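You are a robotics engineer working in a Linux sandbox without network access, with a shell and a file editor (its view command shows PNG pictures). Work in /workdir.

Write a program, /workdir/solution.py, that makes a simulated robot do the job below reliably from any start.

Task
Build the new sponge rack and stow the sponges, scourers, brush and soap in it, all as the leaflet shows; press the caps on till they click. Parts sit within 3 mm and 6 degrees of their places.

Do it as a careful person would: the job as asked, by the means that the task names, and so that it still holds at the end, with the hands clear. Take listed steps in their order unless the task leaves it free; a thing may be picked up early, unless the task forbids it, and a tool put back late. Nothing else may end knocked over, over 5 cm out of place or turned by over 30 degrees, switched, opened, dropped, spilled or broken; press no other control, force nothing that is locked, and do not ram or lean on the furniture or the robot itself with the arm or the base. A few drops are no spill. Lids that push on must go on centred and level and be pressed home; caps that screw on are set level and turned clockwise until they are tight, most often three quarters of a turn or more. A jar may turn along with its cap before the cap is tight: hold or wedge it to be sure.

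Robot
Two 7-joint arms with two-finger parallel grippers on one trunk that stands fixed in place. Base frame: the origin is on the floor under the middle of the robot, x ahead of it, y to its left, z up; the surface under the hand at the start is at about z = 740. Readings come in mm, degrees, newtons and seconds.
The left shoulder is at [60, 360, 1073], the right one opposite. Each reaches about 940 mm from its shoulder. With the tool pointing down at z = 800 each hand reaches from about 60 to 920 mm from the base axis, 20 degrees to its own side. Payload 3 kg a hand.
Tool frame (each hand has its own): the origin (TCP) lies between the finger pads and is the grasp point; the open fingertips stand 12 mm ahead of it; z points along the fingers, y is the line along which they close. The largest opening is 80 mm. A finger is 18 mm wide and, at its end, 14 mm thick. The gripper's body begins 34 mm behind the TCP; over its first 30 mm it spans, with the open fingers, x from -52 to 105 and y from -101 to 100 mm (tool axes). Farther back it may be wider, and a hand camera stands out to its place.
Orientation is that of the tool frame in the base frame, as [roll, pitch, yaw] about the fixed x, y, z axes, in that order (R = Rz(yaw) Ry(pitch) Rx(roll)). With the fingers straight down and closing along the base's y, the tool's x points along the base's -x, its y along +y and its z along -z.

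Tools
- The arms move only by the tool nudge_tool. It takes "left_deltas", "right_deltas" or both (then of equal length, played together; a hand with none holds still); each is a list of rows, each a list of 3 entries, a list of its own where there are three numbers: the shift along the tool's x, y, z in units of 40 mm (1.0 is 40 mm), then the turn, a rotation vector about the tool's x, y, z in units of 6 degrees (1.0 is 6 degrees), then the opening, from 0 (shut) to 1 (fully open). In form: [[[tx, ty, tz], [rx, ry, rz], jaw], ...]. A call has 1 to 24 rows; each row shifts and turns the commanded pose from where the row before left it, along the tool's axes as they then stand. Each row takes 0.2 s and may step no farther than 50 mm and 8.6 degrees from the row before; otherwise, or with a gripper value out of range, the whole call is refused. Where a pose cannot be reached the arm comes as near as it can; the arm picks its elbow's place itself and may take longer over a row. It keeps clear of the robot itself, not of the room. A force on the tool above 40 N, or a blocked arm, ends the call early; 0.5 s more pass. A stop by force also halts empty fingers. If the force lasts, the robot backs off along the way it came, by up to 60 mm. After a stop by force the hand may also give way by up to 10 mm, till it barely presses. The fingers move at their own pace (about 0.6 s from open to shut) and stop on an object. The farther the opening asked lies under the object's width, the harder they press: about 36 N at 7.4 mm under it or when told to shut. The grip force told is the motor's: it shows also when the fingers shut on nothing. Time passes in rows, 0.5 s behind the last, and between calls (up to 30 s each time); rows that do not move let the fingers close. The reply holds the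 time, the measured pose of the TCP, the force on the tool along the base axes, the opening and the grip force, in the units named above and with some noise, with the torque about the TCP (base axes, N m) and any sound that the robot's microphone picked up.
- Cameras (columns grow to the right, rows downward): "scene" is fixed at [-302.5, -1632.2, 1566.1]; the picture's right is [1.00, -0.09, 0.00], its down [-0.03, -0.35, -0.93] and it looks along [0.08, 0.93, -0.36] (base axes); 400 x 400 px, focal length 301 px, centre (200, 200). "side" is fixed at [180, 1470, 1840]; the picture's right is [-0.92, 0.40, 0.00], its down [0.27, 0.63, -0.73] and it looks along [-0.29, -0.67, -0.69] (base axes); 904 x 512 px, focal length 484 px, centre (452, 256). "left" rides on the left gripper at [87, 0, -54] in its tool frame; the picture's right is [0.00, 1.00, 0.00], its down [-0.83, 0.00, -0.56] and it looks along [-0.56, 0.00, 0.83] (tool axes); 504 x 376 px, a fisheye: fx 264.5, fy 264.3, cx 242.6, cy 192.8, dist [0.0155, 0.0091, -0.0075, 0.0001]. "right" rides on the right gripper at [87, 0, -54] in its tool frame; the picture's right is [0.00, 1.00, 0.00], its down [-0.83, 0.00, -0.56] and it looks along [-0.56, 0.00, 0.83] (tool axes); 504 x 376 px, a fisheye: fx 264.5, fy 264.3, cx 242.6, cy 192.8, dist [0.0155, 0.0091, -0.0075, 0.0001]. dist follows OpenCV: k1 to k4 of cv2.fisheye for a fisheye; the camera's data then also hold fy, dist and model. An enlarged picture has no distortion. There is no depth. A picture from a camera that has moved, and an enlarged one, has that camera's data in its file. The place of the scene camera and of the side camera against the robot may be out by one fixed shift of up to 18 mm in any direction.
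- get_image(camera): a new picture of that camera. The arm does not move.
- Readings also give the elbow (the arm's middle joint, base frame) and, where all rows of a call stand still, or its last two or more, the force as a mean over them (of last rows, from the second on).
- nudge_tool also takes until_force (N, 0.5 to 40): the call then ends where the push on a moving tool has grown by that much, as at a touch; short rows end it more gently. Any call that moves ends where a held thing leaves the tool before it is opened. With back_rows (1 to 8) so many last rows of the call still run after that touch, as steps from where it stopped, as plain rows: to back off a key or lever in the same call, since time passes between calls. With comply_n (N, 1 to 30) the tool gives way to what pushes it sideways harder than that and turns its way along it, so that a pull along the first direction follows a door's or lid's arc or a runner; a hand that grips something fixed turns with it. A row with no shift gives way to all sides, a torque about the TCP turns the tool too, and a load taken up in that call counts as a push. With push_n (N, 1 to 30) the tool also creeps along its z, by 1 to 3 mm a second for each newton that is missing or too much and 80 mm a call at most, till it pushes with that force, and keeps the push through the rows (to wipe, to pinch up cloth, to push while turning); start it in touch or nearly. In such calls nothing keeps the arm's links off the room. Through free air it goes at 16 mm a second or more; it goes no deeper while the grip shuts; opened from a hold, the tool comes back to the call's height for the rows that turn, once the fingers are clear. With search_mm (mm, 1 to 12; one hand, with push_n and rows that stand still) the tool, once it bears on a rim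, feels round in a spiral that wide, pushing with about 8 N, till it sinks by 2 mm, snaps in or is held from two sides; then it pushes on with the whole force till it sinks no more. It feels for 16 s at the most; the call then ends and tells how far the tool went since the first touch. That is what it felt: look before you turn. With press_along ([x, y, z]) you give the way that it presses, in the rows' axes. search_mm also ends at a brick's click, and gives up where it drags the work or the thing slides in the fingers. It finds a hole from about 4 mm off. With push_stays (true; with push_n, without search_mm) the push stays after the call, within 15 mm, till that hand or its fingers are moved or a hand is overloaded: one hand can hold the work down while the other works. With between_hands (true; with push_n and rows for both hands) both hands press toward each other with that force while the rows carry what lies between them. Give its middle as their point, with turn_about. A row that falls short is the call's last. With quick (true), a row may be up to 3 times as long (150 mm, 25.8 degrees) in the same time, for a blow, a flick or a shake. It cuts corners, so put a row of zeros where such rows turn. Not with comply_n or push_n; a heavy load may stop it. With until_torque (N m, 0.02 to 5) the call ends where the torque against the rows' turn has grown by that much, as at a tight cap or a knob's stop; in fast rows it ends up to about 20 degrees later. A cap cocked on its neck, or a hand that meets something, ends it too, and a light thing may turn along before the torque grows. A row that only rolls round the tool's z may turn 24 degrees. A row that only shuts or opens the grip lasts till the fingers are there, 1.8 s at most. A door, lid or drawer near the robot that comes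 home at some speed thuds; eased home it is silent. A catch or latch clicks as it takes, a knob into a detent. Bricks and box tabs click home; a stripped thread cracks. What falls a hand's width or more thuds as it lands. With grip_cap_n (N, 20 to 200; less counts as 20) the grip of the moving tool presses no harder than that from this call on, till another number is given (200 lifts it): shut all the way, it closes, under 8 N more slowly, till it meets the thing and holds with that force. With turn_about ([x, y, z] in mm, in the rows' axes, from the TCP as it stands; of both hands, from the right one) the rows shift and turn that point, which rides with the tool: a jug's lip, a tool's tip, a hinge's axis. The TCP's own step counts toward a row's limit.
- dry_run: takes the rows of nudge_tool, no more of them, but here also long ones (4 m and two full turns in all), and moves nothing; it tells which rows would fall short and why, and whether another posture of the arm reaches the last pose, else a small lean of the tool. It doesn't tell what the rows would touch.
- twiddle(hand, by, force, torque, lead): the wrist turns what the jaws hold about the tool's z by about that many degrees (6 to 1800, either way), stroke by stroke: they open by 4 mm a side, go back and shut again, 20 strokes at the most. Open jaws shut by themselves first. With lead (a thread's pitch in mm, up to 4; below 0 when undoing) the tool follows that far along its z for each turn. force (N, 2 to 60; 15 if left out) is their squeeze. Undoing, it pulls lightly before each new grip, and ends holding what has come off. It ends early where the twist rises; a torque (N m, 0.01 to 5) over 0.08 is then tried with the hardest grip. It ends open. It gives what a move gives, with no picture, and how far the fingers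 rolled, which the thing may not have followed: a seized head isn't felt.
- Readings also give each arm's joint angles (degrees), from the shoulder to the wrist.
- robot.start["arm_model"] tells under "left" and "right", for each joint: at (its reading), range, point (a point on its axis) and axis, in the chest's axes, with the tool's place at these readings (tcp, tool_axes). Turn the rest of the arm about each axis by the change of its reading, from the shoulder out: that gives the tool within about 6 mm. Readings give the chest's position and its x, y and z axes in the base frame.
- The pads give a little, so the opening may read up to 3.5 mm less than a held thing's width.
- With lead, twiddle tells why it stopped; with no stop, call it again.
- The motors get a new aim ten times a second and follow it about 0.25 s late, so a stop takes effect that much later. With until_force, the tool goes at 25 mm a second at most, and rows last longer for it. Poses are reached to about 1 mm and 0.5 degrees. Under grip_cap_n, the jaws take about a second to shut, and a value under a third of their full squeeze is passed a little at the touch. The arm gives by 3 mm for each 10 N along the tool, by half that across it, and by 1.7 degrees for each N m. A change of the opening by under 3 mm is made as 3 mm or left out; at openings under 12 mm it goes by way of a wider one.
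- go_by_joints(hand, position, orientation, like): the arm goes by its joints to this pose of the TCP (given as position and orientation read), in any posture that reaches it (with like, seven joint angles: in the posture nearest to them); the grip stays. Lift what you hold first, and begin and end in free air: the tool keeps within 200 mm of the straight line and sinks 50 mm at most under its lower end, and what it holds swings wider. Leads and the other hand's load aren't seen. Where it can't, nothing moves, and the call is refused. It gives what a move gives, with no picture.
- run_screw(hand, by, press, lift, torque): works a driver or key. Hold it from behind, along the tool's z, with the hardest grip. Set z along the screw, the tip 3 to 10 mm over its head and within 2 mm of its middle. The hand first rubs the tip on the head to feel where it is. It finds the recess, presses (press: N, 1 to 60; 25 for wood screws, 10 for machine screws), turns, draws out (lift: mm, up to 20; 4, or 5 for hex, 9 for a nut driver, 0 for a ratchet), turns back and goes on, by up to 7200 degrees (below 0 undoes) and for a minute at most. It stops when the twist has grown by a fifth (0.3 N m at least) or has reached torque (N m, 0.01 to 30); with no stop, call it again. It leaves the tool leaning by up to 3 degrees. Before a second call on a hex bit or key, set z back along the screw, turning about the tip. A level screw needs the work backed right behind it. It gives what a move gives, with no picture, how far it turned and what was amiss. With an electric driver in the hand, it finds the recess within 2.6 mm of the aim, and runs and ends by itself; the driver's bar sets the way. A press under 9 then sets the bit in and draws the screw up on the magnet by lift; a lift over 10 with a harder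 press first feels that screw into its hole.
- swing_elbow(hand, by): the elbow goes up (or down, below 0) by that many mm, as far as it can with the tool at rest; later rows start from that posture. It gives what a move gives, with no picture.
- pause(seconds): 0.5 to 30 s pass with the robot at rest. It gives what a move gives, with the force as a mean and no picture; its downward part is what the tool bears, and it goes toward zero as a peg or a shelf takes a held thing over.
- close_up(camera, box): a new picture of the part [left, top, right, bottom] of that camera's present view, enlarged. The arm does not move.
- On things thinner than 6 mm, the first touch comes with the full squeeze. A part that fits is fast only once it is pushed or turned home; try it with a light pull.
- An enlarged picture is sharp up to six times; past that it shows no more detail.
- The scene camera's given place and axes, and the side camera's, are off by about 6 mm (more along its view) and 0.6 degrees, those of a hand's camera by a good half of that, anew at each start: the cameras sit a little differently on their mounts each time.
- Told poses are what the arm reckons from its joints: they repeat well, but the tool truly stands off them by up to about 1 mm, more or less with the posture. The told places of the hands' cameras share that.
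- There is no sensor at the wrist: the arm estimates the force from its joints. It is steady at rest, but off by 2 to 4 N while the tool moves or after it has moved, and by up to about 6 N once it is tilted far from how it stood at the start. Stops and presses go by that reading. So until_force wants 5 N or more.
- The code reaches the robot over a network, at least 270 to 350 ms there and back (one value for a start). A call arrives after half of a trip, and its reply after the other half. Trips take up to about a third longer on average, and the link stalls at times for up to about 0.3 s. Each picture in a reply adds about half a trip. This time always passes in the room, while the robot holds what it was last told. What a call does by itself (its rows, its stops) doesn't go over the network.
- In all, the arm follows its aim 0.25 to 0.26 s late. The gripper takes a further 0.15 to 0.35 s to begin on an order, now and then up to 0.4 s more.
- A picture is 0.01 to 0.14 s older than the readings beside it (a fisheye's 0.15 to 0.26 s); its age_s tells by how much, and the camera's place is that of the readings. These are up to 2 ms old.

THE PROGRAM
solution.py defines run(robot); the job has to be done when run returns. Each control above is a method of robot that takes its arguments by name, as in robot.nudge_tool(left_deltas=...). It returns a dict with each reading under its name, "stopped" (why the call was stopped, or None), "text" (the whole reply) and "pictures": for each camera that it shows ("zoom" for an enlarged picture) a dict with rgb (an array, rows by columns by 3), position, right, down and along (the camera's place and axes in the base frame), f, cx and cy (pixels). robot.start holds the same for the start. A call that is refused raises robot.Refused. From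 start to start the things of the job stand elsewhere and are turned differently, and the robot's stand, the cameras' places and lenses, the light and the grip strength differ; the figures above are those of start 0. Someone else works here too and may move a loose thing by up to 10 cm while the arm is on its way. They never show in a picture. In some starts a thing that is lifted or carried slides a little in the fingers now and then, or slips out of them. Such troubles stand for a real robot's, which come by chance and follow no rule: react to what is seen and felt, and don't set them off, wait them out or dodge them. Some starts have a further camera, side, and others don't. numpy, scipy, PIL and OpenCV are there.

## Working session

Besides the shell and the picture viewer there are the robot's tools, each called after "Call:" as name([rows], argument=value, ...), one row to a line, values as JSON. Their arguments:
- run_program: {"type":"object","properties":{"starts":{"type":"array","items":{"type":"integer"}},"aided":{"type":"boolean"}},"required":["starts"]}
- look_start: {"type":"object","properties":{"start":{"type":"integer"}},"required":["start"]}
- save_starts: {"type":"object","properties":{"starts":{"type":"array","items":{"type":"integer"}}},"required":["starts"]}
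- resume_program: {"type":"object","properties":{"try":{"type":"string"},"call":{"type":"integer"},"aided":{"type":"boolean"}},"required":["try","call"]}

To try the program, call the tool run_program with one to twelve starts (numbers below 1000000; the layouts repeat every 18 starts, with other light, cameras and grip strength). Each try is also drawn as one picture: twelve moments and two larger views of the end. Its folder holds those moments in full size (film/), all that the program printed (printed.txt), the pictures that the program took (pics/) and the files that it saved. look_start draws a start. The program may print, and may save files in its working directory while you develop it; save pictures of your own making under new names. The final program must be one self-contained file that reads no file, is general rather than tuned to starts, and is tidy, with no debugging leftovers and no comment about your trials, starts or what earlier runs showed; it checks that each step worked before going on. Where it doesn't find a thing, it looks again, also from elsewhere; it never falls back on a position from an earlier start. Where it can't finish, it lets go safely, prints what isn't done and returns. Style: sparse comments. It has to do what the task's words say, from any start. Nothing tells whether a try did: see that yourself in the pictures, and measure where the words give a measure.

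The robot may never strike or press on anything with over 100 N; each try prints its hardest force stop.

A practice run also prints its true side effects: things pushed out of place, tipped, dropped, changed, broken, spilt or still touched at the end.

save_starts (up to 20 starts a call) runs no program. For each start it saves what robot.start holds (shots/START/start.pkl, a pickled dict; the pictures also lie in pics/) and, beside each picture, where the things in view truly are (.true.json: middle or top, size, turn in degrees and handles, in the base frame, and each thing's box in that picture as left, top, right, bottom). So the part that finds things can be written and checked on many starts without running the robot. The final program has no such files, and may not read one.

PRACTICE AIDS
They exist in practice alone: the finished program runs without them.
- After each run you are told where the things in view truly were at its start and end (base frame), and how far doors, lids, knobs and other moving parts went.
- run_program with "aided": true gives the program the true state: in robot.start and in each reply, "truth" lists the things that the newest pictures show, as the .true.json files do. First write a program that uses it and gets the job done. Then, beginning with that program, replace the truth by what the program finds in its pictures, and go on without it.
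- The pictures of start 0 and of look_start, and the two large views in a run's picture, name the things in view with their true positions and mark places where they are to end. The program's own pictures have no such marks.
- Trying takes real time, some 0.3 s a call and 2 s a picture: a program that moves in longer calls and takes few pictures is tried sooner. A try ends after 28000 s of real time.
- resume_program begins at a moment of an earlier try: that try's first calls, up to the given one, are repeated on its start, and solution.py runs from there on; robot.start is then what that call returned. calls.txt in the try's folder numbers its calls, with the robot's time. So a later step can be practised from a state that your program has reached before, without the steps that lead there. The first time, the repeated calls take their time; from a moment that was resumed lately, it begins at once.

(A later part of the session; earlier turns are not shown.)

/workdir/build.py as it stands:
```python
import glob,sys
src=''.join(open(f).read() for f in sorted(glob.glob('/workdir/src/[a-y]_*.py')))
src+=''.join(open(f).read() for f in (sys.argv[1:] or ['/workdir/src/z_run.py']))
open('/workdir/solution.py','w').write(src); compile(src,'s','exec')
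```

```bash
cd /workdir && wc -l src/* ex/* dev.py build.py && cat src/a_geom.py src/b_vision.py
```

```text
  107 src/a_geom.py
  332 src/b_vision.py
  157 src/c_parts.py
  231 src/d_arm.py
  184 src/e_scene.py
  236 src/f_job.py
   25 ex/e1.py
   20 ex/e2.py
   12 ex/e3.py
   28 ex/e4.py
   60 ex/log.py
   26 dev.py
    4 build.py
 1422 total
import copy
import itertools
from dataclasses import dataclass, field

import cv2
import numpy as np
from scipy import ndimage
from scipy.spatial import ConvexHull, cKDTree
from scipy.spatial.transform import Rotation

X, Y, Z = np.eye(3)
TABLE = 740.0
MAT = 750.0


class Trouble(Exception):
    """A step did not work out; it may be tried again."""


# ---------------------------------------------------------------- poses (4 x 4, mm, degrees)

def frame(axes=None, at=(0, 0, 0)):
    pose = np.eye(4)
    if axes is not None:
        pose[:3, :3] = axes
    pose[:3, 3] = at
    return pose


def shift(x=0.0, y=0.0, z=0.0):
    return frame(at=(x, y, z))


def turn(axis, degrees=1.0):
    return frame(cv2.Rodrigues(np.radians(np.multiply(axis, degrees, dtype=float)))[0])


def flat(x, y, z, yaw=0.0):
    return shift(x, y, z) @ turn(Z, yaw)


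def inverse(pose):
    return frame(pose[:3, :3].T, -pose[:3, :3].T @ pose[:3, 3])


def apply(pose, points):
    return np.asarray(points, float) @ pose[:3, :3].T + pose[:3, 3]


def norm(v):
    return np.linalg.norm(v, axis=-1)


def unit(v):
    return v / np.maximum(norm(v), 1e-9)[..., None]


def rotvec(axes):
    return Rotation.from_matrix(axes[:3, :3]).as_rotvec(degrees=True)


def gap(a, b):
    """Distance and angle between two poses."""
    return norm(a[:3, 3] - b[:3, 3]), norm(rotvec(a[:3, :3] @ b[:3, :3].T))


def angle(a, b):
    return np.degrees(np.arccos(np.clip(unit(a) @ unit(b), -1, 1)))


def heading(v):
    return np.degrees(np.arctan2(v[1], v[0]))


def wrap(degrees, period=360):
    return (degrees + period / 2) % period - period / 2


def swing(a, b):
    """The least turn that takes direction a to b."""
    axis = np.cross(a, b)
    return turn(unit(axis) if norm(axis) > 1e-6 else unit(np.cross(a, [0.6, 0.8, 0.1])), angle(a, b))


def varied(pose, v):
    """The pose shifted by v[:3] and turned by v[3:], along its own axes."""
    return pose @ shift(*v[:3]) @ turn(v[3:])


def about(centre, change):
    """The change, made in the frame centre."""
    return centre @ change @ inverse(centre)


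def tilt(pose):
    return angle(pose[:3, 2], Z)


def raised(pose, height):
    return shift(z=height) @ pose


def tool_down(at, yaw=0.0, lean=0.0):
    """Fingers down, the camera looking along yaw; lean swings the fingers that way."""
    return flat(*at, yaw) @ turn(Y, 180 - lean)


# ---------------------------------------------------------------- pictures and edge fitting

def contrast(a, b, floor=-1.0):
    return np.maximum((a - b) / (a + b + 20), floor)


CUES = {
    'dark': lambda r, g, b: -0.4 * np.log(r + g + b + 60),
    'light': lambda r, g, b: 0.6 * np.log(r + g + b + 60),
    'edge': lambda r, g, b: 0.5 * np.log(np.dstack([r, g, b]) + 20),
    'red': lambda r, g, b: contrast(r, np.maximum(g, b), 0.17),
    'green': lambda r, g, b: contrast(g, np.maximum(r, b), 0.08),
    'blue': lambda r, g, b: contrast(b, np.maximum(r, g), 0.11),
    'yellow': lambda r, g, b: contrast(np.minimum(r, g), b, 0.2),
    'teal': lambda r, g, b: contrast(np.minimum(g, b), r, 0.17),
    'wood': lambda r, g, b: contrast(r, b, 0.13),
}


class View:
    """An enlarged (pinhole) picture of a hand's camera; mount is that camera's calibration."""

    def __init__(self, picture, mount, distance):
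        self.rgb = picture['rgb']
        self.f = picture['f']
        self.centre = np.array([picture['cx'], picture['cy']]) - 0.5
        axes = Rotation.from_matrix(np.column_stack([picture[k] for k in ('right', 'down', 'along')]))
        self.told = frame(axes.as_matrix(), picture['position'])
        self.mount = mount
        self.detail = self.f / distance
        self.cues = {}
        self.free = np.ones(self.rgb.shape[:2], np.uint8)

    @property
    def pose(self):
        return self.told @ self.mount

    @property
    def eye(self):
        return self.pose[:3, 3]

    def project(self, points):
        local = apply(inverse(self.pose), points)
        return local[..., :2] / np.maximum(local[..., 2:], 1.0) * self.f + self.centre

    def on_plane(self, pixels, z):
        pixels = np.asarray(pixels, float)
        rays = np.concatenate([(pixels - self.centre) / self.f, np.ones_like(pixels[..., :1])], -1)
        rays = rays @ self.pose[:3, :3].T
        return self.eye + rays * (z - self.eye[2]) / np.minimum(rays[..., 2:], -1e-3)

    def scale(self, points):
        """Pixels to the millimetre."""
        return self.f / np.maximum((points - self.eye) @ self.pose[:3, 2], 20)

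    def hide(self, corners):
        """Leaves out what a convex body covers."""
        hull = cv2.convexHull(np.clip(self.project(corners), -9000, 9000).astype(np.int32))
        cv2.fillConvexPoly(self.free, hull, 0)

    def without(self, bodies):
        other = copy.copy(self)
        other.free = self.free.copy()
        for corners in bodies:
            other.hide(corners)
        return other

    def shows(self, pixels):
        return sample(self.free, pixels, cv2.INTER_NEAREST) > 0

    def cue(self, name):
        if name not in self.cues:
            rgb = self.rgb.astype(np.float32)
            if name == 'grain':
                self.cues[name] = grain(np.log(rgb.sum(2) + 60), self.detail)
            else:
                self.cues[name] = CUES[name](*cv2.GaussianBlur(rgb, (0, 0), 0.7 + 0.08 * self.detail).transpose(2, 0, 1))
        return self.cues[name]


def grain(light, scale):
    """Fine texture that runs every way, as on wire wool."""
    fine = cv2.GaussianBlur(light, (0, 0), 0.4 + 0.15 * scale)
    gx, gy = (cv2.Scharr(fine, cv2.CV_32F, *d) / 32 for d in ((1, 0), (0, 1)))
    xx, yy, xy = (cv2.GaussianBlur(m, (0, 0), 1 + 0.7 * scale) for m in (gx * gx, gy * gy, gx * gy))
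    return np.sqrt(np.maximum((xx + yy) / 2 - np.hypot((xx - yy) / 2, xy), 0)) * (3 + 2 * scale)


def sample(image, pixels, how=cv2.INTER_LINEAR, border=cv2.BORDER_CONSTANT):
    spots = np.asarray(pixels, np.float32).reshape(-1, 2)
    padded = np.zeros((len(spots) // 1024 + 1, 1024, 2), np.float32)
    padded.reshape(-1, 2)[:len(spots)] = spots
    values = cv2.remap(image, padded, None, how, borderMode=border)
    return values.reshape(-1, *image.shape[2:])[:len(spots)].reshape(np.shape(pixels)[:-1] + image.shape[2:])


class Shape:
    """What of a thing makes edges: convex bodies, wires, and rims that show from the side they face."""

    def __init__(self):
        self.points = np.zeros((0, 3))
        self.parts = []

    def add(self, kind, points, cue='edge', facing=None):
        self.parts.append((len(self.points) + np.arange(len(points)), kind, cue, facing))
        self.points = np.vstack([self.points, points])
        return self

    def body(self, points, cue='edge'):
        return self.add('body', points, cue)

    def rim(self, points, facing=None, cue='edge'):
        return self.add('rim', points, cue, facing)

    def wire(self, a, b, radius, cue='light'):
        ends = np.vstack([ring(radius, z, 8) for z in (0, norm(np.subtract(b, a)))])
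        return self.add('wire', apply(shift(*a) @ swing(Z, np.subtract(b, a)), ends), cue)

    def cloud(self, step=4.0):
        """Points all over the thing."""
        spots = []
        for ids, kind, _, _ in self.parts:
            corners = self.points[ids]
            if kind == 'rim':
                faces = np.stack([corners[:-1], corners[1:], corners[1:]], 1)
            else:
                faces = corners[ConvexHull(corners, qhull_options='QJ').simplices]
            for face in faces:
                t = np.linspace(0, 1, int(norm(face - np.roll(face, 1, 0)).max() / step * 1.5) + 2)
                u, v = (k.ravel() for k in np.meshgrid(t, t))
                spots.append((np.column_stack([u, v, 1 - u - v]) @ face)[u + v <= 1.001])
        spots = np.vstack(spots)
        spots = spots[np.argsort(-norm(spots - spots.mean(0)))]
        return spots[np.unique(np.floor(spots / step), axis=0, return_index=True)[1]]

    def edges(self, view, pose, spacing, masked=True):
        """Spots on the visible edges, as (vertex, vertex, share), their cues and their outward normals."""
        pixels = view.project(apply(pose, self.points))
        eye = apply(inverse(pose), view.eye)
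        hulls = {k: ids[cv2.convexHull(np.float32(pixels[ids]), clockwise=True, returnPoints=False)[:, 0]]
                 for k, (ids, kind, _, _) in enumerate(self.parts) if kind != 'rim'}
        bodies = {k: norm(self.points[ids].mean(0) - eye) for k, (ids, kind, _, _) in enumerate(self.parts) if kind == 'body'}
        found = []
        for k, (ids, kind, cue, facing) in enumerate(self.parts):
            if cue is None or (facing is not None and unit(eye - self.points[ids[0]]) @ facing < 0.15):
                continue
            line = ids if kind == 'rim' else np.append(hulls[k], hulls[k][0])
            steps = np.diff(pixels[line], axis=0)
            length = np.append(0, np.cumsum(norm(steps) + 1e-9))
            at = np.arange(spacing / 2, length[-1], max(spacing, length[-1] / 600))
            i = np.searchsorted(length, at) - 1
            share = (at - length[i]) / (length[i + 1] - length[i])
            spots = pixels[line[i]] + steps[i] * share[:, None]
            keep = view.shows(spots) if masked else np.ones(len(spots), bool)
            for other, distance in bodies.items() if kind == 'body' else ():
                if other != k and (distance < bodies[k] or self.parts[other][2] == cue):
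                    keep &= ~inside(pixels[hulls[other]], spots)
            if keep.any():
                found.append((line[i][keep], line[i + 1][keep], share[keep], cue, outward(steps[i])[keep]))
        return found


def outward(steps):
    return unit(steps)[:, ::-1] * [-1, 1]


def inside(hull, spots):
    sides = outward(np.roll(hull, -1, 0) - hull)
    return (spots @ sides.T - (sides * hull).sum(1)).max(1, initial=-1e9) < 1.5


class Match:
    """For spots on a shape's edges, the picture's edge within reach (mm)."""

    def __init__(self, shape, pose, view, reach, spacing=7):
        self.shape, self.view = shape, view
        found = shape.edges(view, pose, spacing) or [(np.zeros(0, int), np.zeros(0, int), np.zeros(0), 'dark', np.zeros((0, 2)))]
        self.a, self.b, self.share, self.normals = (np.concatenate([part[k] for part in found]) for k in (0, 1, 2, 4))
        cues = np.concatenate([[part[3]] * len(part[0]) for part in found])
        points = self.points(pose)
        spots, self.scale = view.project(points), view.scale(points)
        spans = reach * self.scale[:, None] + 2
        offsets = np.arange(-int(spans.max(initial=2)) - 1, int(spans.max(initial=2)) + 2.0)
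        strength = np.zeros((len(spots), len(offsets)))
        for cue in set(cues):
            strength[cues == cue] = self.strength(cue, spots[cues == cue], self.normals[cues == cue], offsets)
        middle = strength[:, 1:-1]
        peaks = middle * (middle >= strength[:, :-2]) * (middle > strength[:, 2:]) * (abs(offsets[1:-1]) <= spans)
        rows, k = np.arange(len(spots)), (np.sqrt(peaks) * np.exp(-(offsets[1:-1] / spans) ** 2)).argmax(1)
        low, top, high = (strength[rows, k + d] for d in range(3))
        offset = offsets[k + 1] + np.clip((high - low) / (4 * top - 2 * low - 2 * high + 1e-9), -0.5, 0.5)
        self.targets = spots + self.normals * offset[:, None]
        self.weights = np.clip(peaks[rows, k] / 0.035 - 0.15, 0, 1)

    def points(self, pose):
        a, b = self.shape.points[self.a], self.shape.points[self.b]
        return apply(pose, a + (b - a) * (self.share[:, None]))

    def strength(self, cue, spots, normals, offsets):
        along = normals[:, ::-1] * [1, -1]
        grid = spots[:, None] + normals[:, None] * np.arange(offsets[0] - 1, offsets[-1] + 2)[:, None]
        profile = sum(sample(self.view.cue(cue), grid + along[:, None] * k, border=cv2.BORDER_REPLICATE)
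                      for k in (-3, -1.5, 0, 1.5, 3)) / 5
        fall = profile[:, :-2] - profile[:, 2:]
        return (norm(fall) / 1.7 if cue == 'edge' else np.maximum(fall, 0)) * self.view.shows(grid[:, 1:-1])

    def misfits(self, pose):
        return ((self.view.project(self.points(pose)) - self.targets) * self.normals).sum(1) / self.scale


def adjust(sights, spread, reach, finest, rounds=6):
    """Finds the numbers that draw shapes onto the pictures' edges; spread says how large each is likely to be.

    A sight is (shape, view, the shape's pose as a function of the numbers, the view's own likely offset).
    Gives the numbers and, for each sight, how well each spot on its edges agrees.
    """
    free, count = np.flatnonzero(spread), np.count_nonzero(spread)
    prior = np.diag(1 / np.concatenate([np.array(spread)[free], *[(slack, slack, 0.15) for *_, slack in sights]]) ** 2)
    v, own = np.zeros(len(spread)), np.zeros((len(sights), 3))
    for near in np.geomspace(reach, finest, rounds):
        misfits, slopes, weights = [], [], []
        for k, (shape, view, place, _) in enumerate(sights):
            offset = shift(*view.pose[:3, :2] @ own[k, :2])
            match = Match(shape, offset @ place(v), view, near)
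            misfit = match.misfits(offset @ place(v))
            slope = np.zeros((len(misfit), len(prior)))
            for column, step in enumerate(np.eye(len(v))[free]):
                slope[:, column] = (match.misfits(offset @ place(v + 0.01 * step)) - misfit) / 0.01
            slope[:, count + 3 * k:count + 3 * k + 3] = np.column_stack([match.normals, np.ones(len(misfit))])
            misfits.append(misfit + own[k, 2])
            slopes.append(slope)
            weights.append(match.weights)
        r, jacobian, weight = map(np.concatenate, (misfits, slopes, weights))
        step = np.zeros(len(prior))
        for _ in range(6):
            weighted = jacobian.T * weight / (1 + (2 * (r + jacobian @ step) / near) ** 2) ** 1.5 / (0.4 + near) ** 2
            step = -np.linalg.solve(weighted @ jacobian + prior, weighted @ r + prior @ np.append(v[free], own))
        v[free] += step[:count]
        own += step[count:].reshape(-1, 3)
    return v, [w * (abs(r + slope @ step) < finest) for w, r, slope in zip(weights, misfits, slopes)]


def fit(shape, pose, views, centre, spread, reach=4.0, finest=0.5, slack=0.5):
    """Moves the pose, about the frame centre, onto the edges. Gives it and the share of its edges that agree."""
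    def place(v):
        return varied(centre, v) @ inverse(centre) @ pose

    v, agreed = adjust([(shape, view, place, slack) for view in views], spread, reach, finest)
    agreed = np.concatenate(agreed)
    return place(v), agreed.sum() / max(len(agreed), 30)


# ---------------------------------------------------------------- searching the worktop

CELL = 2.0
WORKTOP = np.array([[220.0, -560.0], [900.0, 900.0]])


def grid(region, z, cell=CELL):
    x, y = np.meshgrid(*(np.arange(a, b, cell) for a, b in np.transpose(region)), indexing='ij')
    return np.dstack([x, y, np.full_like(x, z)])


def edge_maps(view, cue, pixels):
    """For 16 headings, where an edge that faces that way stands out in a plan of the picture."""
    blurred = cv2.GaussianBlur(view.cue(cue), (0, 0), 0.3 * CELL * view.detail)
    plan = sample(blurred, pixels, border=cv2.BORDER_REPLICATE).reshape(*pixels.shape[:2], -1)
    gx, gy = np.gradient(plan, axis=(0, 1))
    seen = view.shows(pixels)
    maps = []
    for t in np.arange(16) * np.pi / 8:
        fall, across = -gx * np.cos(t) - gy * np.sin(t), norm(gx * np.sin(t) - gy * np.cos(t))
        fall = (norm(fall) if cue == 'edge' else fall[..., 0]) - across
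        strength = np.clip(fall / (0.08 if cue == 'edge' else 0.05), 0, 1).astype(np.float32) * seen
        strength = cv2.GaussianBlur(cv2.dilate(strength, np.ones((3, 3))), (0, 0), 0.8)
        maps.append(strength - 0.7 * cv2.blur(strength, (21, 21)))
    return np.array(maps)


def scan(shape, lies, views, region, count):
    """The poses in the region, among the given lies, that the views' edges speak for most."""
    cells = grid(region, 0)
    size = np.array(cells.shape[:2])
    scores = np.zeros((len(lies), *size), np.float32)
    heights = np.array([apply(lie, shape.points)[:, 2] for lie in lies])
    levels = np.round((heights.min(1) + heights.max(1)) / 4) * 2
    pad = int(np.ptp(shape.points, axis=0).max() * 0.8 / CELL) + 8
    for view, level in itertools.product(views, np.unique(levels)):
        seen = view.shows(view.project(cells + level * Z))
        if not seen.any():
            continue
        low, high = np.argwhere(seen).min(0), np.argwhere(seen).max(0) + 1
        pixels = view.project(grid(region[0] + CELL * np.array([low - pad, high + pad - 0.5]), level))
        maps = {cue: edge_maps(view, cue, pixels) for _, _, cue, _ in shape.parts if cue}
        lively = np.max([m.max(0) for cue, m in maps.items() if cue != 'edge' or len(maps) == 1], 0) > 0.5
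        lively = cv2.blur(np.float32(lively), (pad, pad))[pad:-pad, pad:-pad] * pad > 1
        chosen = np.flatnonzero(levels == level)
        scores[chosen] -= 0.15 * seen
        tile = int(np.clip(14 * (view.eye[2] - level) / np.ptp(heights[chosen[0]]), 40, 200) / CELL)
        for corner in itertools.product(*map(range, low, high, (tile, tile))):
            (i, j), (m, n) = corner - low, np.minimum(tile, high - corner)
            if not lively[i:i + m, j:j + n].any():
                continue
            middle = cells[corner[0] + m // 2, corner[1] + n // 2]
            for k in chosen:
                marks = template(shape, shift(*middle) @ lies[k], view, level, middle, pad)
                total = sum(maps[cue][way, i + di:i + di + m, j + dj:j + dj + n] for cue, way, di, dj in marks)
                scores[k, corner[0]:corner[0] + m, corner[1]:corner[1] + n] += total / max(len(marks), 1)
    best = scores.max(0)
    poses = []
    while len(poses) < count and best.max() > 0.08:
        i, j = np.unravel_index(best.argmax(), size)
        poses.append(shift(*cells[i, j]) @ lies[scores[:, i, j].argmax()])
        best[max(i - 7, 0):i + 8, max(j - 7, 0):j + 8] = 0
    return poses


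def template(shape, pose, view, level, origin, pad):
    """The shape's edges in a plan at that level, as (cue, heading, cell, cell)."""
    pixels = view.project(apply(pose, shape.points))
    marks = []
    for a, b, share, cue, normals in shape.edges(view, pose, np.ptp(pixels, axis=0).sum() / 24 + 1, masked=False):
        spots = pixels[a] + (pixels[b] - pixels[a]) * share[:, None]
        at = view.on_plane(spots, level)
        out = view.on_plane(spots + normals, level) - at
        along = unit(view.on_plane(spots + normals[:, ::-1] * [1, -1], level) - at)
        out -= along * (out * along).sum(1, keepdims=True)
        places = np.clip(np.round((at - origin)[:, :2] / CELL).astype(int) + pad, 0, 2 * pad)
        marks += zip([cue] * len(at), np.round(heading(out.T) / 22.5).astype(int) % 16, *places.T)
    return marks
```

```bash
cd /workdir && cat src/c_parts.py src/d_arm.py
```

```text
# ---------------------------------------------------------------- the parts (origin: middle of the underside)

def ring(radius, z, n=48):
    t = np.linspace(0, 2 * np.pi, n + 1)
    return np.column_stack([radius * np.cos(t), radius * np.sin(t), np.full(n + 1, float(z))])


def lathe(*profile):
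    return np.vstack([ring(r, z) for r, z in profile])


def oblong(a, b, corner, z):
    """A closed line round a rectangle of half sides a and b."""
    arcs = ring(corner, z, 24)
    sides = ((1, 1), (-1, 1), (-1, -1), (1, -1))
    line = np.vstack([arcs[6 * k:6 * k + 7] + [i * (a - corner), j * (b - corner), 0] for k, (i, j) in enumerate(sides)])
    return np.vstack([line, line[:1]])


def box(xs, ys, zs):
    return np.array(list(itertools.product(xs, ys, zs)), float)


@dataclass(eq=False)
class Kind:
    name: str
    shape: Shape
    period: int = 180           # degrees of turn after which it looks the same; 0 if it is round
    holds: tuple = ()           # (point between the pads, the hand's heading or None for any, width)
    squeeze: float = 200        # newtons at the most
    give: float = 3.5           # how much thinner it reads in the grip
    rolls: bool = False         # it may lie on its side
    airy: bool = False          # one can see through it
    good: float = 0.3           # the share of its edges that agree where it truly is
    rough: float = 0.5          # how well its outline is known

    def __post_init__(self):
        self.low, self.high = self.shape.points.min(0), self.shape.points.max(0)
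        self.middle = np.array([0, 0, self.high[2] / 2])
        self.size = norm(self.shape.points - self.middle).max()
        self.cloud = self.shape.cloud(max(4, self.size / 35))
        self.hull = self.shape.points[ConvexHull(self.shape.points).vertices]

    def lies(self, level):
        """The ways it can rest at that level."""
        step = min(np.degrees(8 / self.size), 30)
        poses = [flat(0, 0, level, yaw) for yaw in np.arange(0, self.period or 1, step)]
        if self.rolls:
            on_side = shift(z=self.high[0]) @ turn(Y, 90) @ shift(*-self.middle)
            poses += [flat(0, 0, level, yaw) @ on_side for yaw in np.arange(0, 360, step)]
        return poses

    def doubts(self, pose):
        """Turns about its middle that a rough look may have missed."""
        axis = pose[:3, 2]
        if self is SOAP:
            return [turn(axis, degrees) for degrees in range(20, 360, 20)]
        if self is CAP:
            return [swing(axis, way) for way in box(*[(-1, 0, 1)] * 3) if way.any()]
        if self.rolls:
            return [turn(way, degrees) for way in (X, Y) for degrees in (-20, 20)]
        return []


def base_shape():
    def rib(x, y, a, b):
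        return np.vstack([oblong(a, b, 0.8, 7), oblong(a, b, 0.8, 12.2), oblong(a - 0.7, b - 0.7, 0.3, 13)]) + [x, y, 0]

    shape = Shape().rim(oblong(150, 55, 0.3, 7), Z).body(box((-40, 40), (-55, -49.5), (7, 13.7)), 'teal')
    for i in (1, -1):
        for points in rib(i * 114, 0, 1.7, 30), rib(i * 80, 45.8, 20, 1.7), rib(i * 80, -45.8, 20, 1.7):
            shape.body(points, 'dark')
        shape.body(lathe((12.5, 7), (12.5, 27)) + i * PITCH * X, None)
        for radius, z in (12.5, 27), (10.3, 27), (8.5, 25.2):
            shape.rim(ring(radius, z) + i * PITCH * X, Z)
    return shape


def leaflet_shape():
    lean = shift(z=6.5) @ turn(X, 60)
    shape = Shape().rim(apply(lean, oblong(210, 149, 0.1, 0) + 149 * Y))
    for x in np.linspace(-201, 201, 5):
        shape.wire(*apply(lean, [(x, 3, 0), (x, 268, 0)]), 0.6, 'dark')
    for y in np.linspace(3, 268, 4):
        shape.wire(*apply(lean, [(-201, y, 0), (201, y, 0)]), 0.6, 'dark')
    board = apply(lean, box((-211, 211), (0, 300), (-6, 0)))
    return shape.add('wire', board, None).add('wire', box((-211, 211), (0, 190), (0, 4)), None)


def pan_shape():
    shape = Shape().rim(oblong(110.4, 42.2, 8.6, 16), Z).rim(oblong(108.4, 40.2, 6.6, 16), Z)
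    return shape.rim(oblong(109.5, 41.3, 8, 8), cue=None).rim(oblong(108.5, 40.2, 7, 0), cue=None)


def post_shape(shoulder, top):
    shape = Shape().body(lathe((7.3, 0), (8, 0.7), (8, shoulder - 0.5), (7.5, shoulder)))
    return shape.body(lathe((5, shoulder), (5, top - 1.5), (3.5, top))).rim(ring(3.5, top), Z)


def basket_shape(dividers):
    shape = Shape()
    for i in (1, -1):
        shape.body(lathe((9.5, 16), (9.5, 30)) + i * PITCH * X).rim(ring(5.5, 30) + i * PITCH * X, Z)
        for z in 1.6, 16.5, 28.5:
            shape.wire((-112, i * 46.1, z), (112, i * 46.1, z), 1.35).wire((i * 116, -42, z), (i * 116, 42, z), 1.35)
    for x, z in itertools.product(dividers, (16.5, 28.5)):
        shape.wire((x, -43, z), (x, 43, z), 1.2)
    return shape


def sponge(colour, height):
    layers = (41.6, 24.8, 0), (43.6, 26.8, 2), (43.6, 26.8, height - 8), (42.8, 25.9, height)
    shape = Shape().body(np.vstack([oblong(a, b, 5, z) for a, b, z in layers]), colour)
    holds = [((x, 0, height - 6), 0, 53) for x in (0, -10, 10)]
    return Kind(f'{colour} sponge', shape, 180, holds, squeeze=20, give=25, rough=0.9)


def cap_shape():
    shape = Shape().body(lathe((10.1, 0), (10.6, 0.5), (10.6, 16.8), (9.9, 18.8), (8.1, 19.7)), 'teal')
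    return shape.rim(ring(5, 0), -Z)


def soap_shape():
    shape = Shape().body(lathe((19, 0), (21.1, 2), (21.1, 62), (19, 67), (12.7, 74.7)))
    shape.body(lathe((10.7, 74.7), (10.7, 84.1)), 'teal').body(lathe((8.5, 94.5), (8.5, 99.8), (6.5, 102.8)), 'teal')
    return shape.body(Shape().wire((0, -5, 98.4), (0, -19.5, 97.4), 2.7).points, 'teal')


def brush_shape():
    shape = Shape().body(lathe((21, 22.3), (21, 28.2), (18, 31)), 'wood')
    shape.body(lathe((11.5, 31), (13, 52), (9, 56)), 'wood').rim(ring(9, 56), Z)
    return shape.body(lathe((20, 0), (18, 22)), None)


def scourer_shape():
    t = np.radians(np.arange(-90, 91, 15))
    return Shape().body(lathe(*zip(7 + 15.4 * np.cos(t), 17 + 17 * np.sin(t))), 'grain')


PITCH = 134.0
BASE = Kind('base', base_shape(), 360)
LEAFLET = Kind('leaflet', leaflet_shape(), 360, rough=1.5)
PAN = Kind('drip pan', pan_shape(), 180,
           [((x, y, z), 0, 2) for z in (14, 17) for x in (0, -22, 22, -44, 44) for y in (41, -41)])
SHORT_POST = Kind('short post', post_shape(40, 72), 0, [((0, 0, 39), None, 16)], rolls=True)
TALL_POST = Kind('tall post', post_shape(84, 108), 0, [((0, 0, 76), None, 16)], rolls=True)
SPONGE_BASKET = Kind('sponge basket', basket_shape([0]), 180, [((0, 0, 22.5), 90, 2.4)], airy=True)
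BRUSH_BASKET = Kind('brush basket', basket_shape([-58, 0, 58]), 180, [((0, 0, 22.5), 90, 2.4)], airy=True)
YELLOW, GREEN, RED, BLUE = sponge('yellow', 28), sponge('green', 28), sponge('red', 24), sponge('blue', 22)
CAP = Kind('cap', cap_shape(), 0, [((0, 0, 11), None, 21)], rolls=True, rough=0.35)
SOAP = Kind('soap', soap_shape(), 360, [((0, 0, 85), None, 21), ((0, 0, 50), None, 42)], rolls=True)
BRUSH = Kind('brush', brush_shape(), 0, [((0, 0, 45), None, 25)], rolls=True)
SCOURER = Kind('scourer', scourer_shape(), 0, [((0, 0, 20), None, 44)], squeeze=20, give=25, rough=1.5)
STOCK = [SPONGE_BASKET, BRUSH_BASKET, PAN, SOAP, YELLOW, GREEN, RED, BLUE, BRUSH, SCOURER, SCOURER,
         TALL_POST, TALL_POST, SHORT_POST, SHORT_POST, CAP, CAP]


# ---------------------------------------------------------------- the arms

OPEN = 80.0
CAMERA = frame(np.column_stack([Y, [-0.8276, 0, -0.5613], [-0.5613, 0, 0.8276]]), (87, 0, -54))
PICTURE = np.array([504, 376])
HAND = np.array([((-25, 25), (-103, 103), (-112, -34)), ((-53, -24), (-19, 19), (-84, -43)),
                 ((25, 80), (-12, 12), (-98, -66)), ((74, 100), (-23, 23), (-84, -46)),
                 ((100, 115), (-23, 23), (-78, -52)), ((-47, 47), (-47, 47), (-280, -107)),
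                 ((-20, 20), (-103, 103), (-160, -107))], float)


def finger_boxes(opening):
    parts = ((9, 0, 14, -6, 9), (7, 0, 13, 9, 12), (10, 8, 20, -15, -6), (11, 12, 26, -36, -15))
    return np.array([((-x, x), sorted((s * (opening / 2 + y0), s * (opening / 2 + y1))), (z0, z1))
                     for s in (1, -1) for x, y0, y1, z0, z1 in parts])


def pads_shape(opening):
    line = np.array([(9.3, 1, 8.85), (9.3, 9.8, 8.85), (9.3, 9.8, -5.9), (9.3, 8.4, -5.9), (-9.3, 8.4, -5.9), (-9.3, 1, -5.9)])
    line[:, 1] += opening / 2
    return Shape().rim(line[::-1], cue='dark').rim(line * [1, -1, 1], cue='dark')


class Arm:
    def __init__(self, robot, side):
        self.robot, self.side = robot, side
        self.sign = 1 if side == 'left' else -1
        model = robot.start['arm_model'][side]
        chest = frame(np.transpose(robot.start['chest axes']), robot.start['chest position'])
        self.zero, self.limits = np.array(model['at']), np.array(model['range'])
        self.pivots = apply(chest, model['point'])
        self.axes = np.array(model['axis']) @ chest[:3, :3].T
        self.tcp = chest @ frame(np.transpose(model['tool_axes']), model['tcp'])
        self.shoulder = self.pivots[0]
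        self.lens = robot.start['pictures'][side]
        self.mount = np.eye(4)
        self.read(robot.start)
        self.aim = self.pose.copy()
        self.jaw = self.width

    def read(self, reply):
        position, angles, force, width, joints = (
            reply[f'{self.side}_{name}'] for name in ('position', 'orientation', 'force', 'width', 'joint angles'))
        self.pose = frame(Rotation.from_euler('xyz', angles, degrees=True).as_matrix(), position)
        self.force, self.width, self.joints, self.reply = np.array(force), width, np.array(joints), reply

    def chain(self, joints):
        """The tool's pose, and each joint's pivot and axis."""
        turns = Rotation.from_rotvec(self.axes * (joints - self.zero)[:, None], degrees=True).as_matrix()
        axes, at, pivots, spins = np.eye(3), np.zeros(3), np.empty((7, 3)), np.empty((7, 3))
        for k, step in enumerate(turns):
            pivots[k], spins[k] = axes @ self.pivots[k] + at, axes @ self.axes[k]
            axes = axes @ step
            at = pivots[k] - axes @ self.pivots[k]
        return frame(axes, at) @ self.tcp, pivots, spins

    def reach(self, goal, joints, rounds=8):
        """Joint angles for the goal, found from these on, or None."""
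        low, high = self.limits[:, 0] + 5, self.limits[:, 1] - 5
        low[3] += 18
        for k in range(rounds):
            pose, pivots, axes = self.chain(joints)
            error = np.append((goal[:3, 3] - pose[:3, 3]) / 300, np.radians(rotvec(goal[:3, :3] @ pose[:3, :3].T)))
            if k and norm(error) < 0.004:
                return joints
            jacobian = np.vstack([np.cross(axes, pose[:3, 3] - pivots).T / 300, axes.T])
            pseudo = jacobian.T @ np.linalg.inv(jacobian @ jacobian.T + 1e-4 * np.eye(6))
            ease = (self.zero - joints) * [1, 1, 1, 1, 1, 1, 0] * (0.1 if k < rounds / 4 else 0)
            step = np.degrees(pseudo @ error) + ease - pseudo @ jacobian @ ease
            joints = np.clip(joints + step / max(1, abs(step).max() / 20), low, high)
        return None

    def posture(self, goal):
        """Joint angles for the goal, wherever the arm comes from, or None."""
        if norm(apply(goal, -210 * Z) - self.shoulder) > 800:
            return None
        bearing = heading(goal[:3, 3] - self.shoulder)
        rest = self.tcp @ turn(Z, 0)
        swung = wrap(bearing - heading(rest[:3, 3] - self.shoulder))
        roll = wrap(heading(goal[:3, 1]) - heading(rest[:3, 1]) - swung)
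        seed = self.zero + [swung * np.sign(self.axes[0, 2]), 0, 0, 0, 0, 0, roll * np.sign(self.axes[6, 2])]
        return self.reach(goal, seed, 20)

    def balls(self, joints):
        """Centres and radii of balls that hold the wrist and the forearm."""
        _, pivots, axes = self.chain(joints)
        wrist, elbow = pivots[5], pivots[3]
        centres = [wrist + axes[5] * k for k in (-55, 0, 55)] + [wrist + (elbow - wrist) * k for k in (0.3, 0.6, 1)]
        return np.array(centres), np.array([66, 72, 66, 85, 75, 75])

    def send(self, poses, **options):
        """Plays the poses as rows; tells whether all of them ran."""
        for k in range(0, len(poses), 24):
            rows = []
            for pose in poses[k:k + 24]:
                step = inverse(self.aim) @ pose
                rows.append([(step[:3, 3] / 40).tolist(), (rotvec(step) / 6).tolist(), self.jaw / OPEN])
                self.aim = pose
            self.read(self.robot.nudge_tool(**{f'{self.side}_deltas': rows}, **options))
            if self.reply['stopped']:
                self.aim = self.pose.copy()
                return False
        return True

    def follow(self, poses, stride=30.0, **options):
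        rows = [row for a, b in zip([self.aim] + poses, poses) for row in between(a, b, stride)]
        return self.send(rows, **options)

    def go(self, *poses, stride=30.0):
        """Moves through free air and makes sure of getting there."""
        poses = list(poses)
        for _ in range(3):
            if not self.follow(poses, stride):
                raise Trouble(f'the {self.side} arm was stopped: {self.reply["stopped"]}')
            far, twisted = gap(self.pose, self.aim)
            if far < 2 and twisted < 1:
                return
            self.aim, poses = self.pose.copy(), poses[-1:]
        if far > 4 or twisted > 2:
            raise Trouble(f'the {self.side} arm fell short')

    def feel(self, goal, force=7.0, stride=3.0):
        """Moves slowly to the goal; tells whether it got there without a touch."""
        return self.follow([goal], stride, until_force=force)

    def grip(self, opening, force=200):
        self.jaw = float(np.clip(opening, 0, OPEN))
        self.send([self.aim] * 3, grip_cap_n=force)

    def look(self, points, margin=8.0, hide_fingers=True):
        """An enlarged picture of the place where the points are, or None if it is out of sight."""
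        local = apply(inverse(self.pose @ CAMERA @ self.mount), points)
        sideways = norm(local[:, :2]) + 1e-9
        off = np.arctan2(sideways, local[:, 2])
        bent = off * (1 + np.polyval([*self.lens['dist'][::-1], 0], off ** 2))
        pixels = local[:, :2] * (bent / sideways * self.lens['f'])[:, None] + [self.lens['cx'], self.lens['cy']]
        pad = margin * self.lens['f'] / norm(local).min()
        low, high = pixels.min(0) - pad, pixels.max(0) + pad
        grow = np.maximum(70 - (high - low), 0) / 2
        low, high = (np.clip(corner, 8, PICTURE - 8).round() for corner in (low - grow, high + grow))
        if (high - low).min() < 30:
            return None
        picture = self.robot.close_up(camera=self.side, box=[int(n) for n in (*low, *high)])['pictures']['zoom']
        view = View(picture, self.mount, max(local[:, 2].mean(), 60))
        if hide_fingers:
            boxes = np.append(finger_boxes(self.width), [((-25, 25), (-70, 70), (-50, -34))], 0) + [-0.7, 0.7]
            for sides in boxes:
                view.hide(apply(view.told @ inverse(CAMERA), box(*sides)))
        return view


def between(a, b, stride, twist=7.0):
    far, twisted = gap(a, b)
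    count = int(max(1, np.ceil(far / stride - 0.01), np.ceil(twisted / twist - 0.01)))
    spin = rotvec(inverse(a) @ b)
    return [frame((a @ turn(spin * t))[:3, :3], a[:3, 3] + (b - a)[:3, 3] * t) for t in np.arange(1, count + 1) / count]


def sweep(a, b, pivot, long_way):
    """Poses from a to b on an arc round the pivot, turning about the vertical the short or the long way."""
    _, _, z, w = Rotation.from_matrix(b[:3, :3] @ a[:3, :3].T).as_quat()
    yaw = wrap(2 * np.degrees(np.arctan2(z, w)))
    yaw -= long_way * np.copysign(360, yaw)
    lean = rotvec(inverse(a) @ turn(Z, -yaw) @ b)
    ends = [np.array([norm((p[:3, 3] - pivot)[:2]), heading(p[:3, 3] - pivot), p[2, 3]]) for p in (a, b)]
    count = int(max(1, np.ceil(gap(a, b)[0] / 27), np.ceil(np.hypot(yaw, norm(lean)) / 6.8)))
    poses = []
    for t in np.arange(1, count + 1) / count:
        radius, bearing, height = ends[0] + (ends[1] - ends[0]) * t
        at = apply(flat(*pivot[:2], height, bearing), radius * X)
        poses.append(frame((turn(Z, yaw * t) @ a @ turn(lean * t))[:3, :3], at))
    return poses


class Space:
    """What is in the arms' way, as a cloud of points above a floor."""

    FAR = 25.0

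    def __init__(self, clouds=(), floor=TABLE):
        self.points, self.floor = np.vstack([np.zeros((0, 3)), *clouds]), floor
        self.tree = cKDTree(self.points)

    def clearance(self, pose, boxes):
        """How far the boxes, given in that frame, stay from everything."""
        middles, halves = boxes.mean(2), np.diff(boxes)[..., 0] / 2
        centres = apply(pose, middles)
        least = min(self.FAR, (centres[:, 2] - halves @ abs(pose[2, :3])).min() - self.floor)
        for middle, half, near in zip(middles, halves, self.tree.query_ball_point(centres, norm(halves) + self.FAR)):
            if near:
                least = min(least, (abs((self.points[near] - pose[:3, 3]) @ pose[:3, :3] - middle) - half).max(1).min())
        return least

    def room(self, tool, opening, load=None):
        """The least clearance of the fingers, the hand and its load, a (kind, grip)."""
        least = self.clearance(tool, np.append(finger_boxes(opening), HAND, 0))
        if load:
            kind, grip = load
            least = min(least, self.clearance(tool @ inverse(grip), np.column_stack([kind.low, kind.high])[None]))
        return least

    def spares(self, arm, joints):
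        centres, radii = arm.balls(joints)
        return (centres[:, 2] - radii > TABLE + 20).all() and (self.tree.query(centres, distance_upper_bound=99)[0] > radii + 8).all()

    def trace(self, arm, joints, poses):
        """The joint angles after following the poses, or None if the arm can't."""
        for pose in poses:
            joints = arm.reach(pose, joints)
            if joints is None or not self.spares(arm, joints):
                return None
        return joints

    def route(self, arm, start, joints, goal, opening, load=None):
        """A clear way from start to goal, up, across and down. Gives its poses and the last joint angles."""
        needed = min(14, self.room(start, opening, load), self.room(goal, opening, load)) - 1
        for long_way in False, True:
            for height in min(start[2, 3], goal[2, 3]) + np.array([0, 35, 70, 110, 160, 220, 290]):
                a, b = (raised(p, max(height - p[2, 3], 0)) for p in (start, goal))
                across = sweep(a, b, arm.shoulder, long_way)
                poses = between(start, a, 30) + across + between(b, goal, 30)
                if any(self.room(p, opening, load) < needed for p in poses):
                    continue
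                end = self.trace(arm, joints, poses)
                if end is not None:
                    return poses, end
                if Space().trace(arm, joints, poses) is None:
                    break
        return None
```

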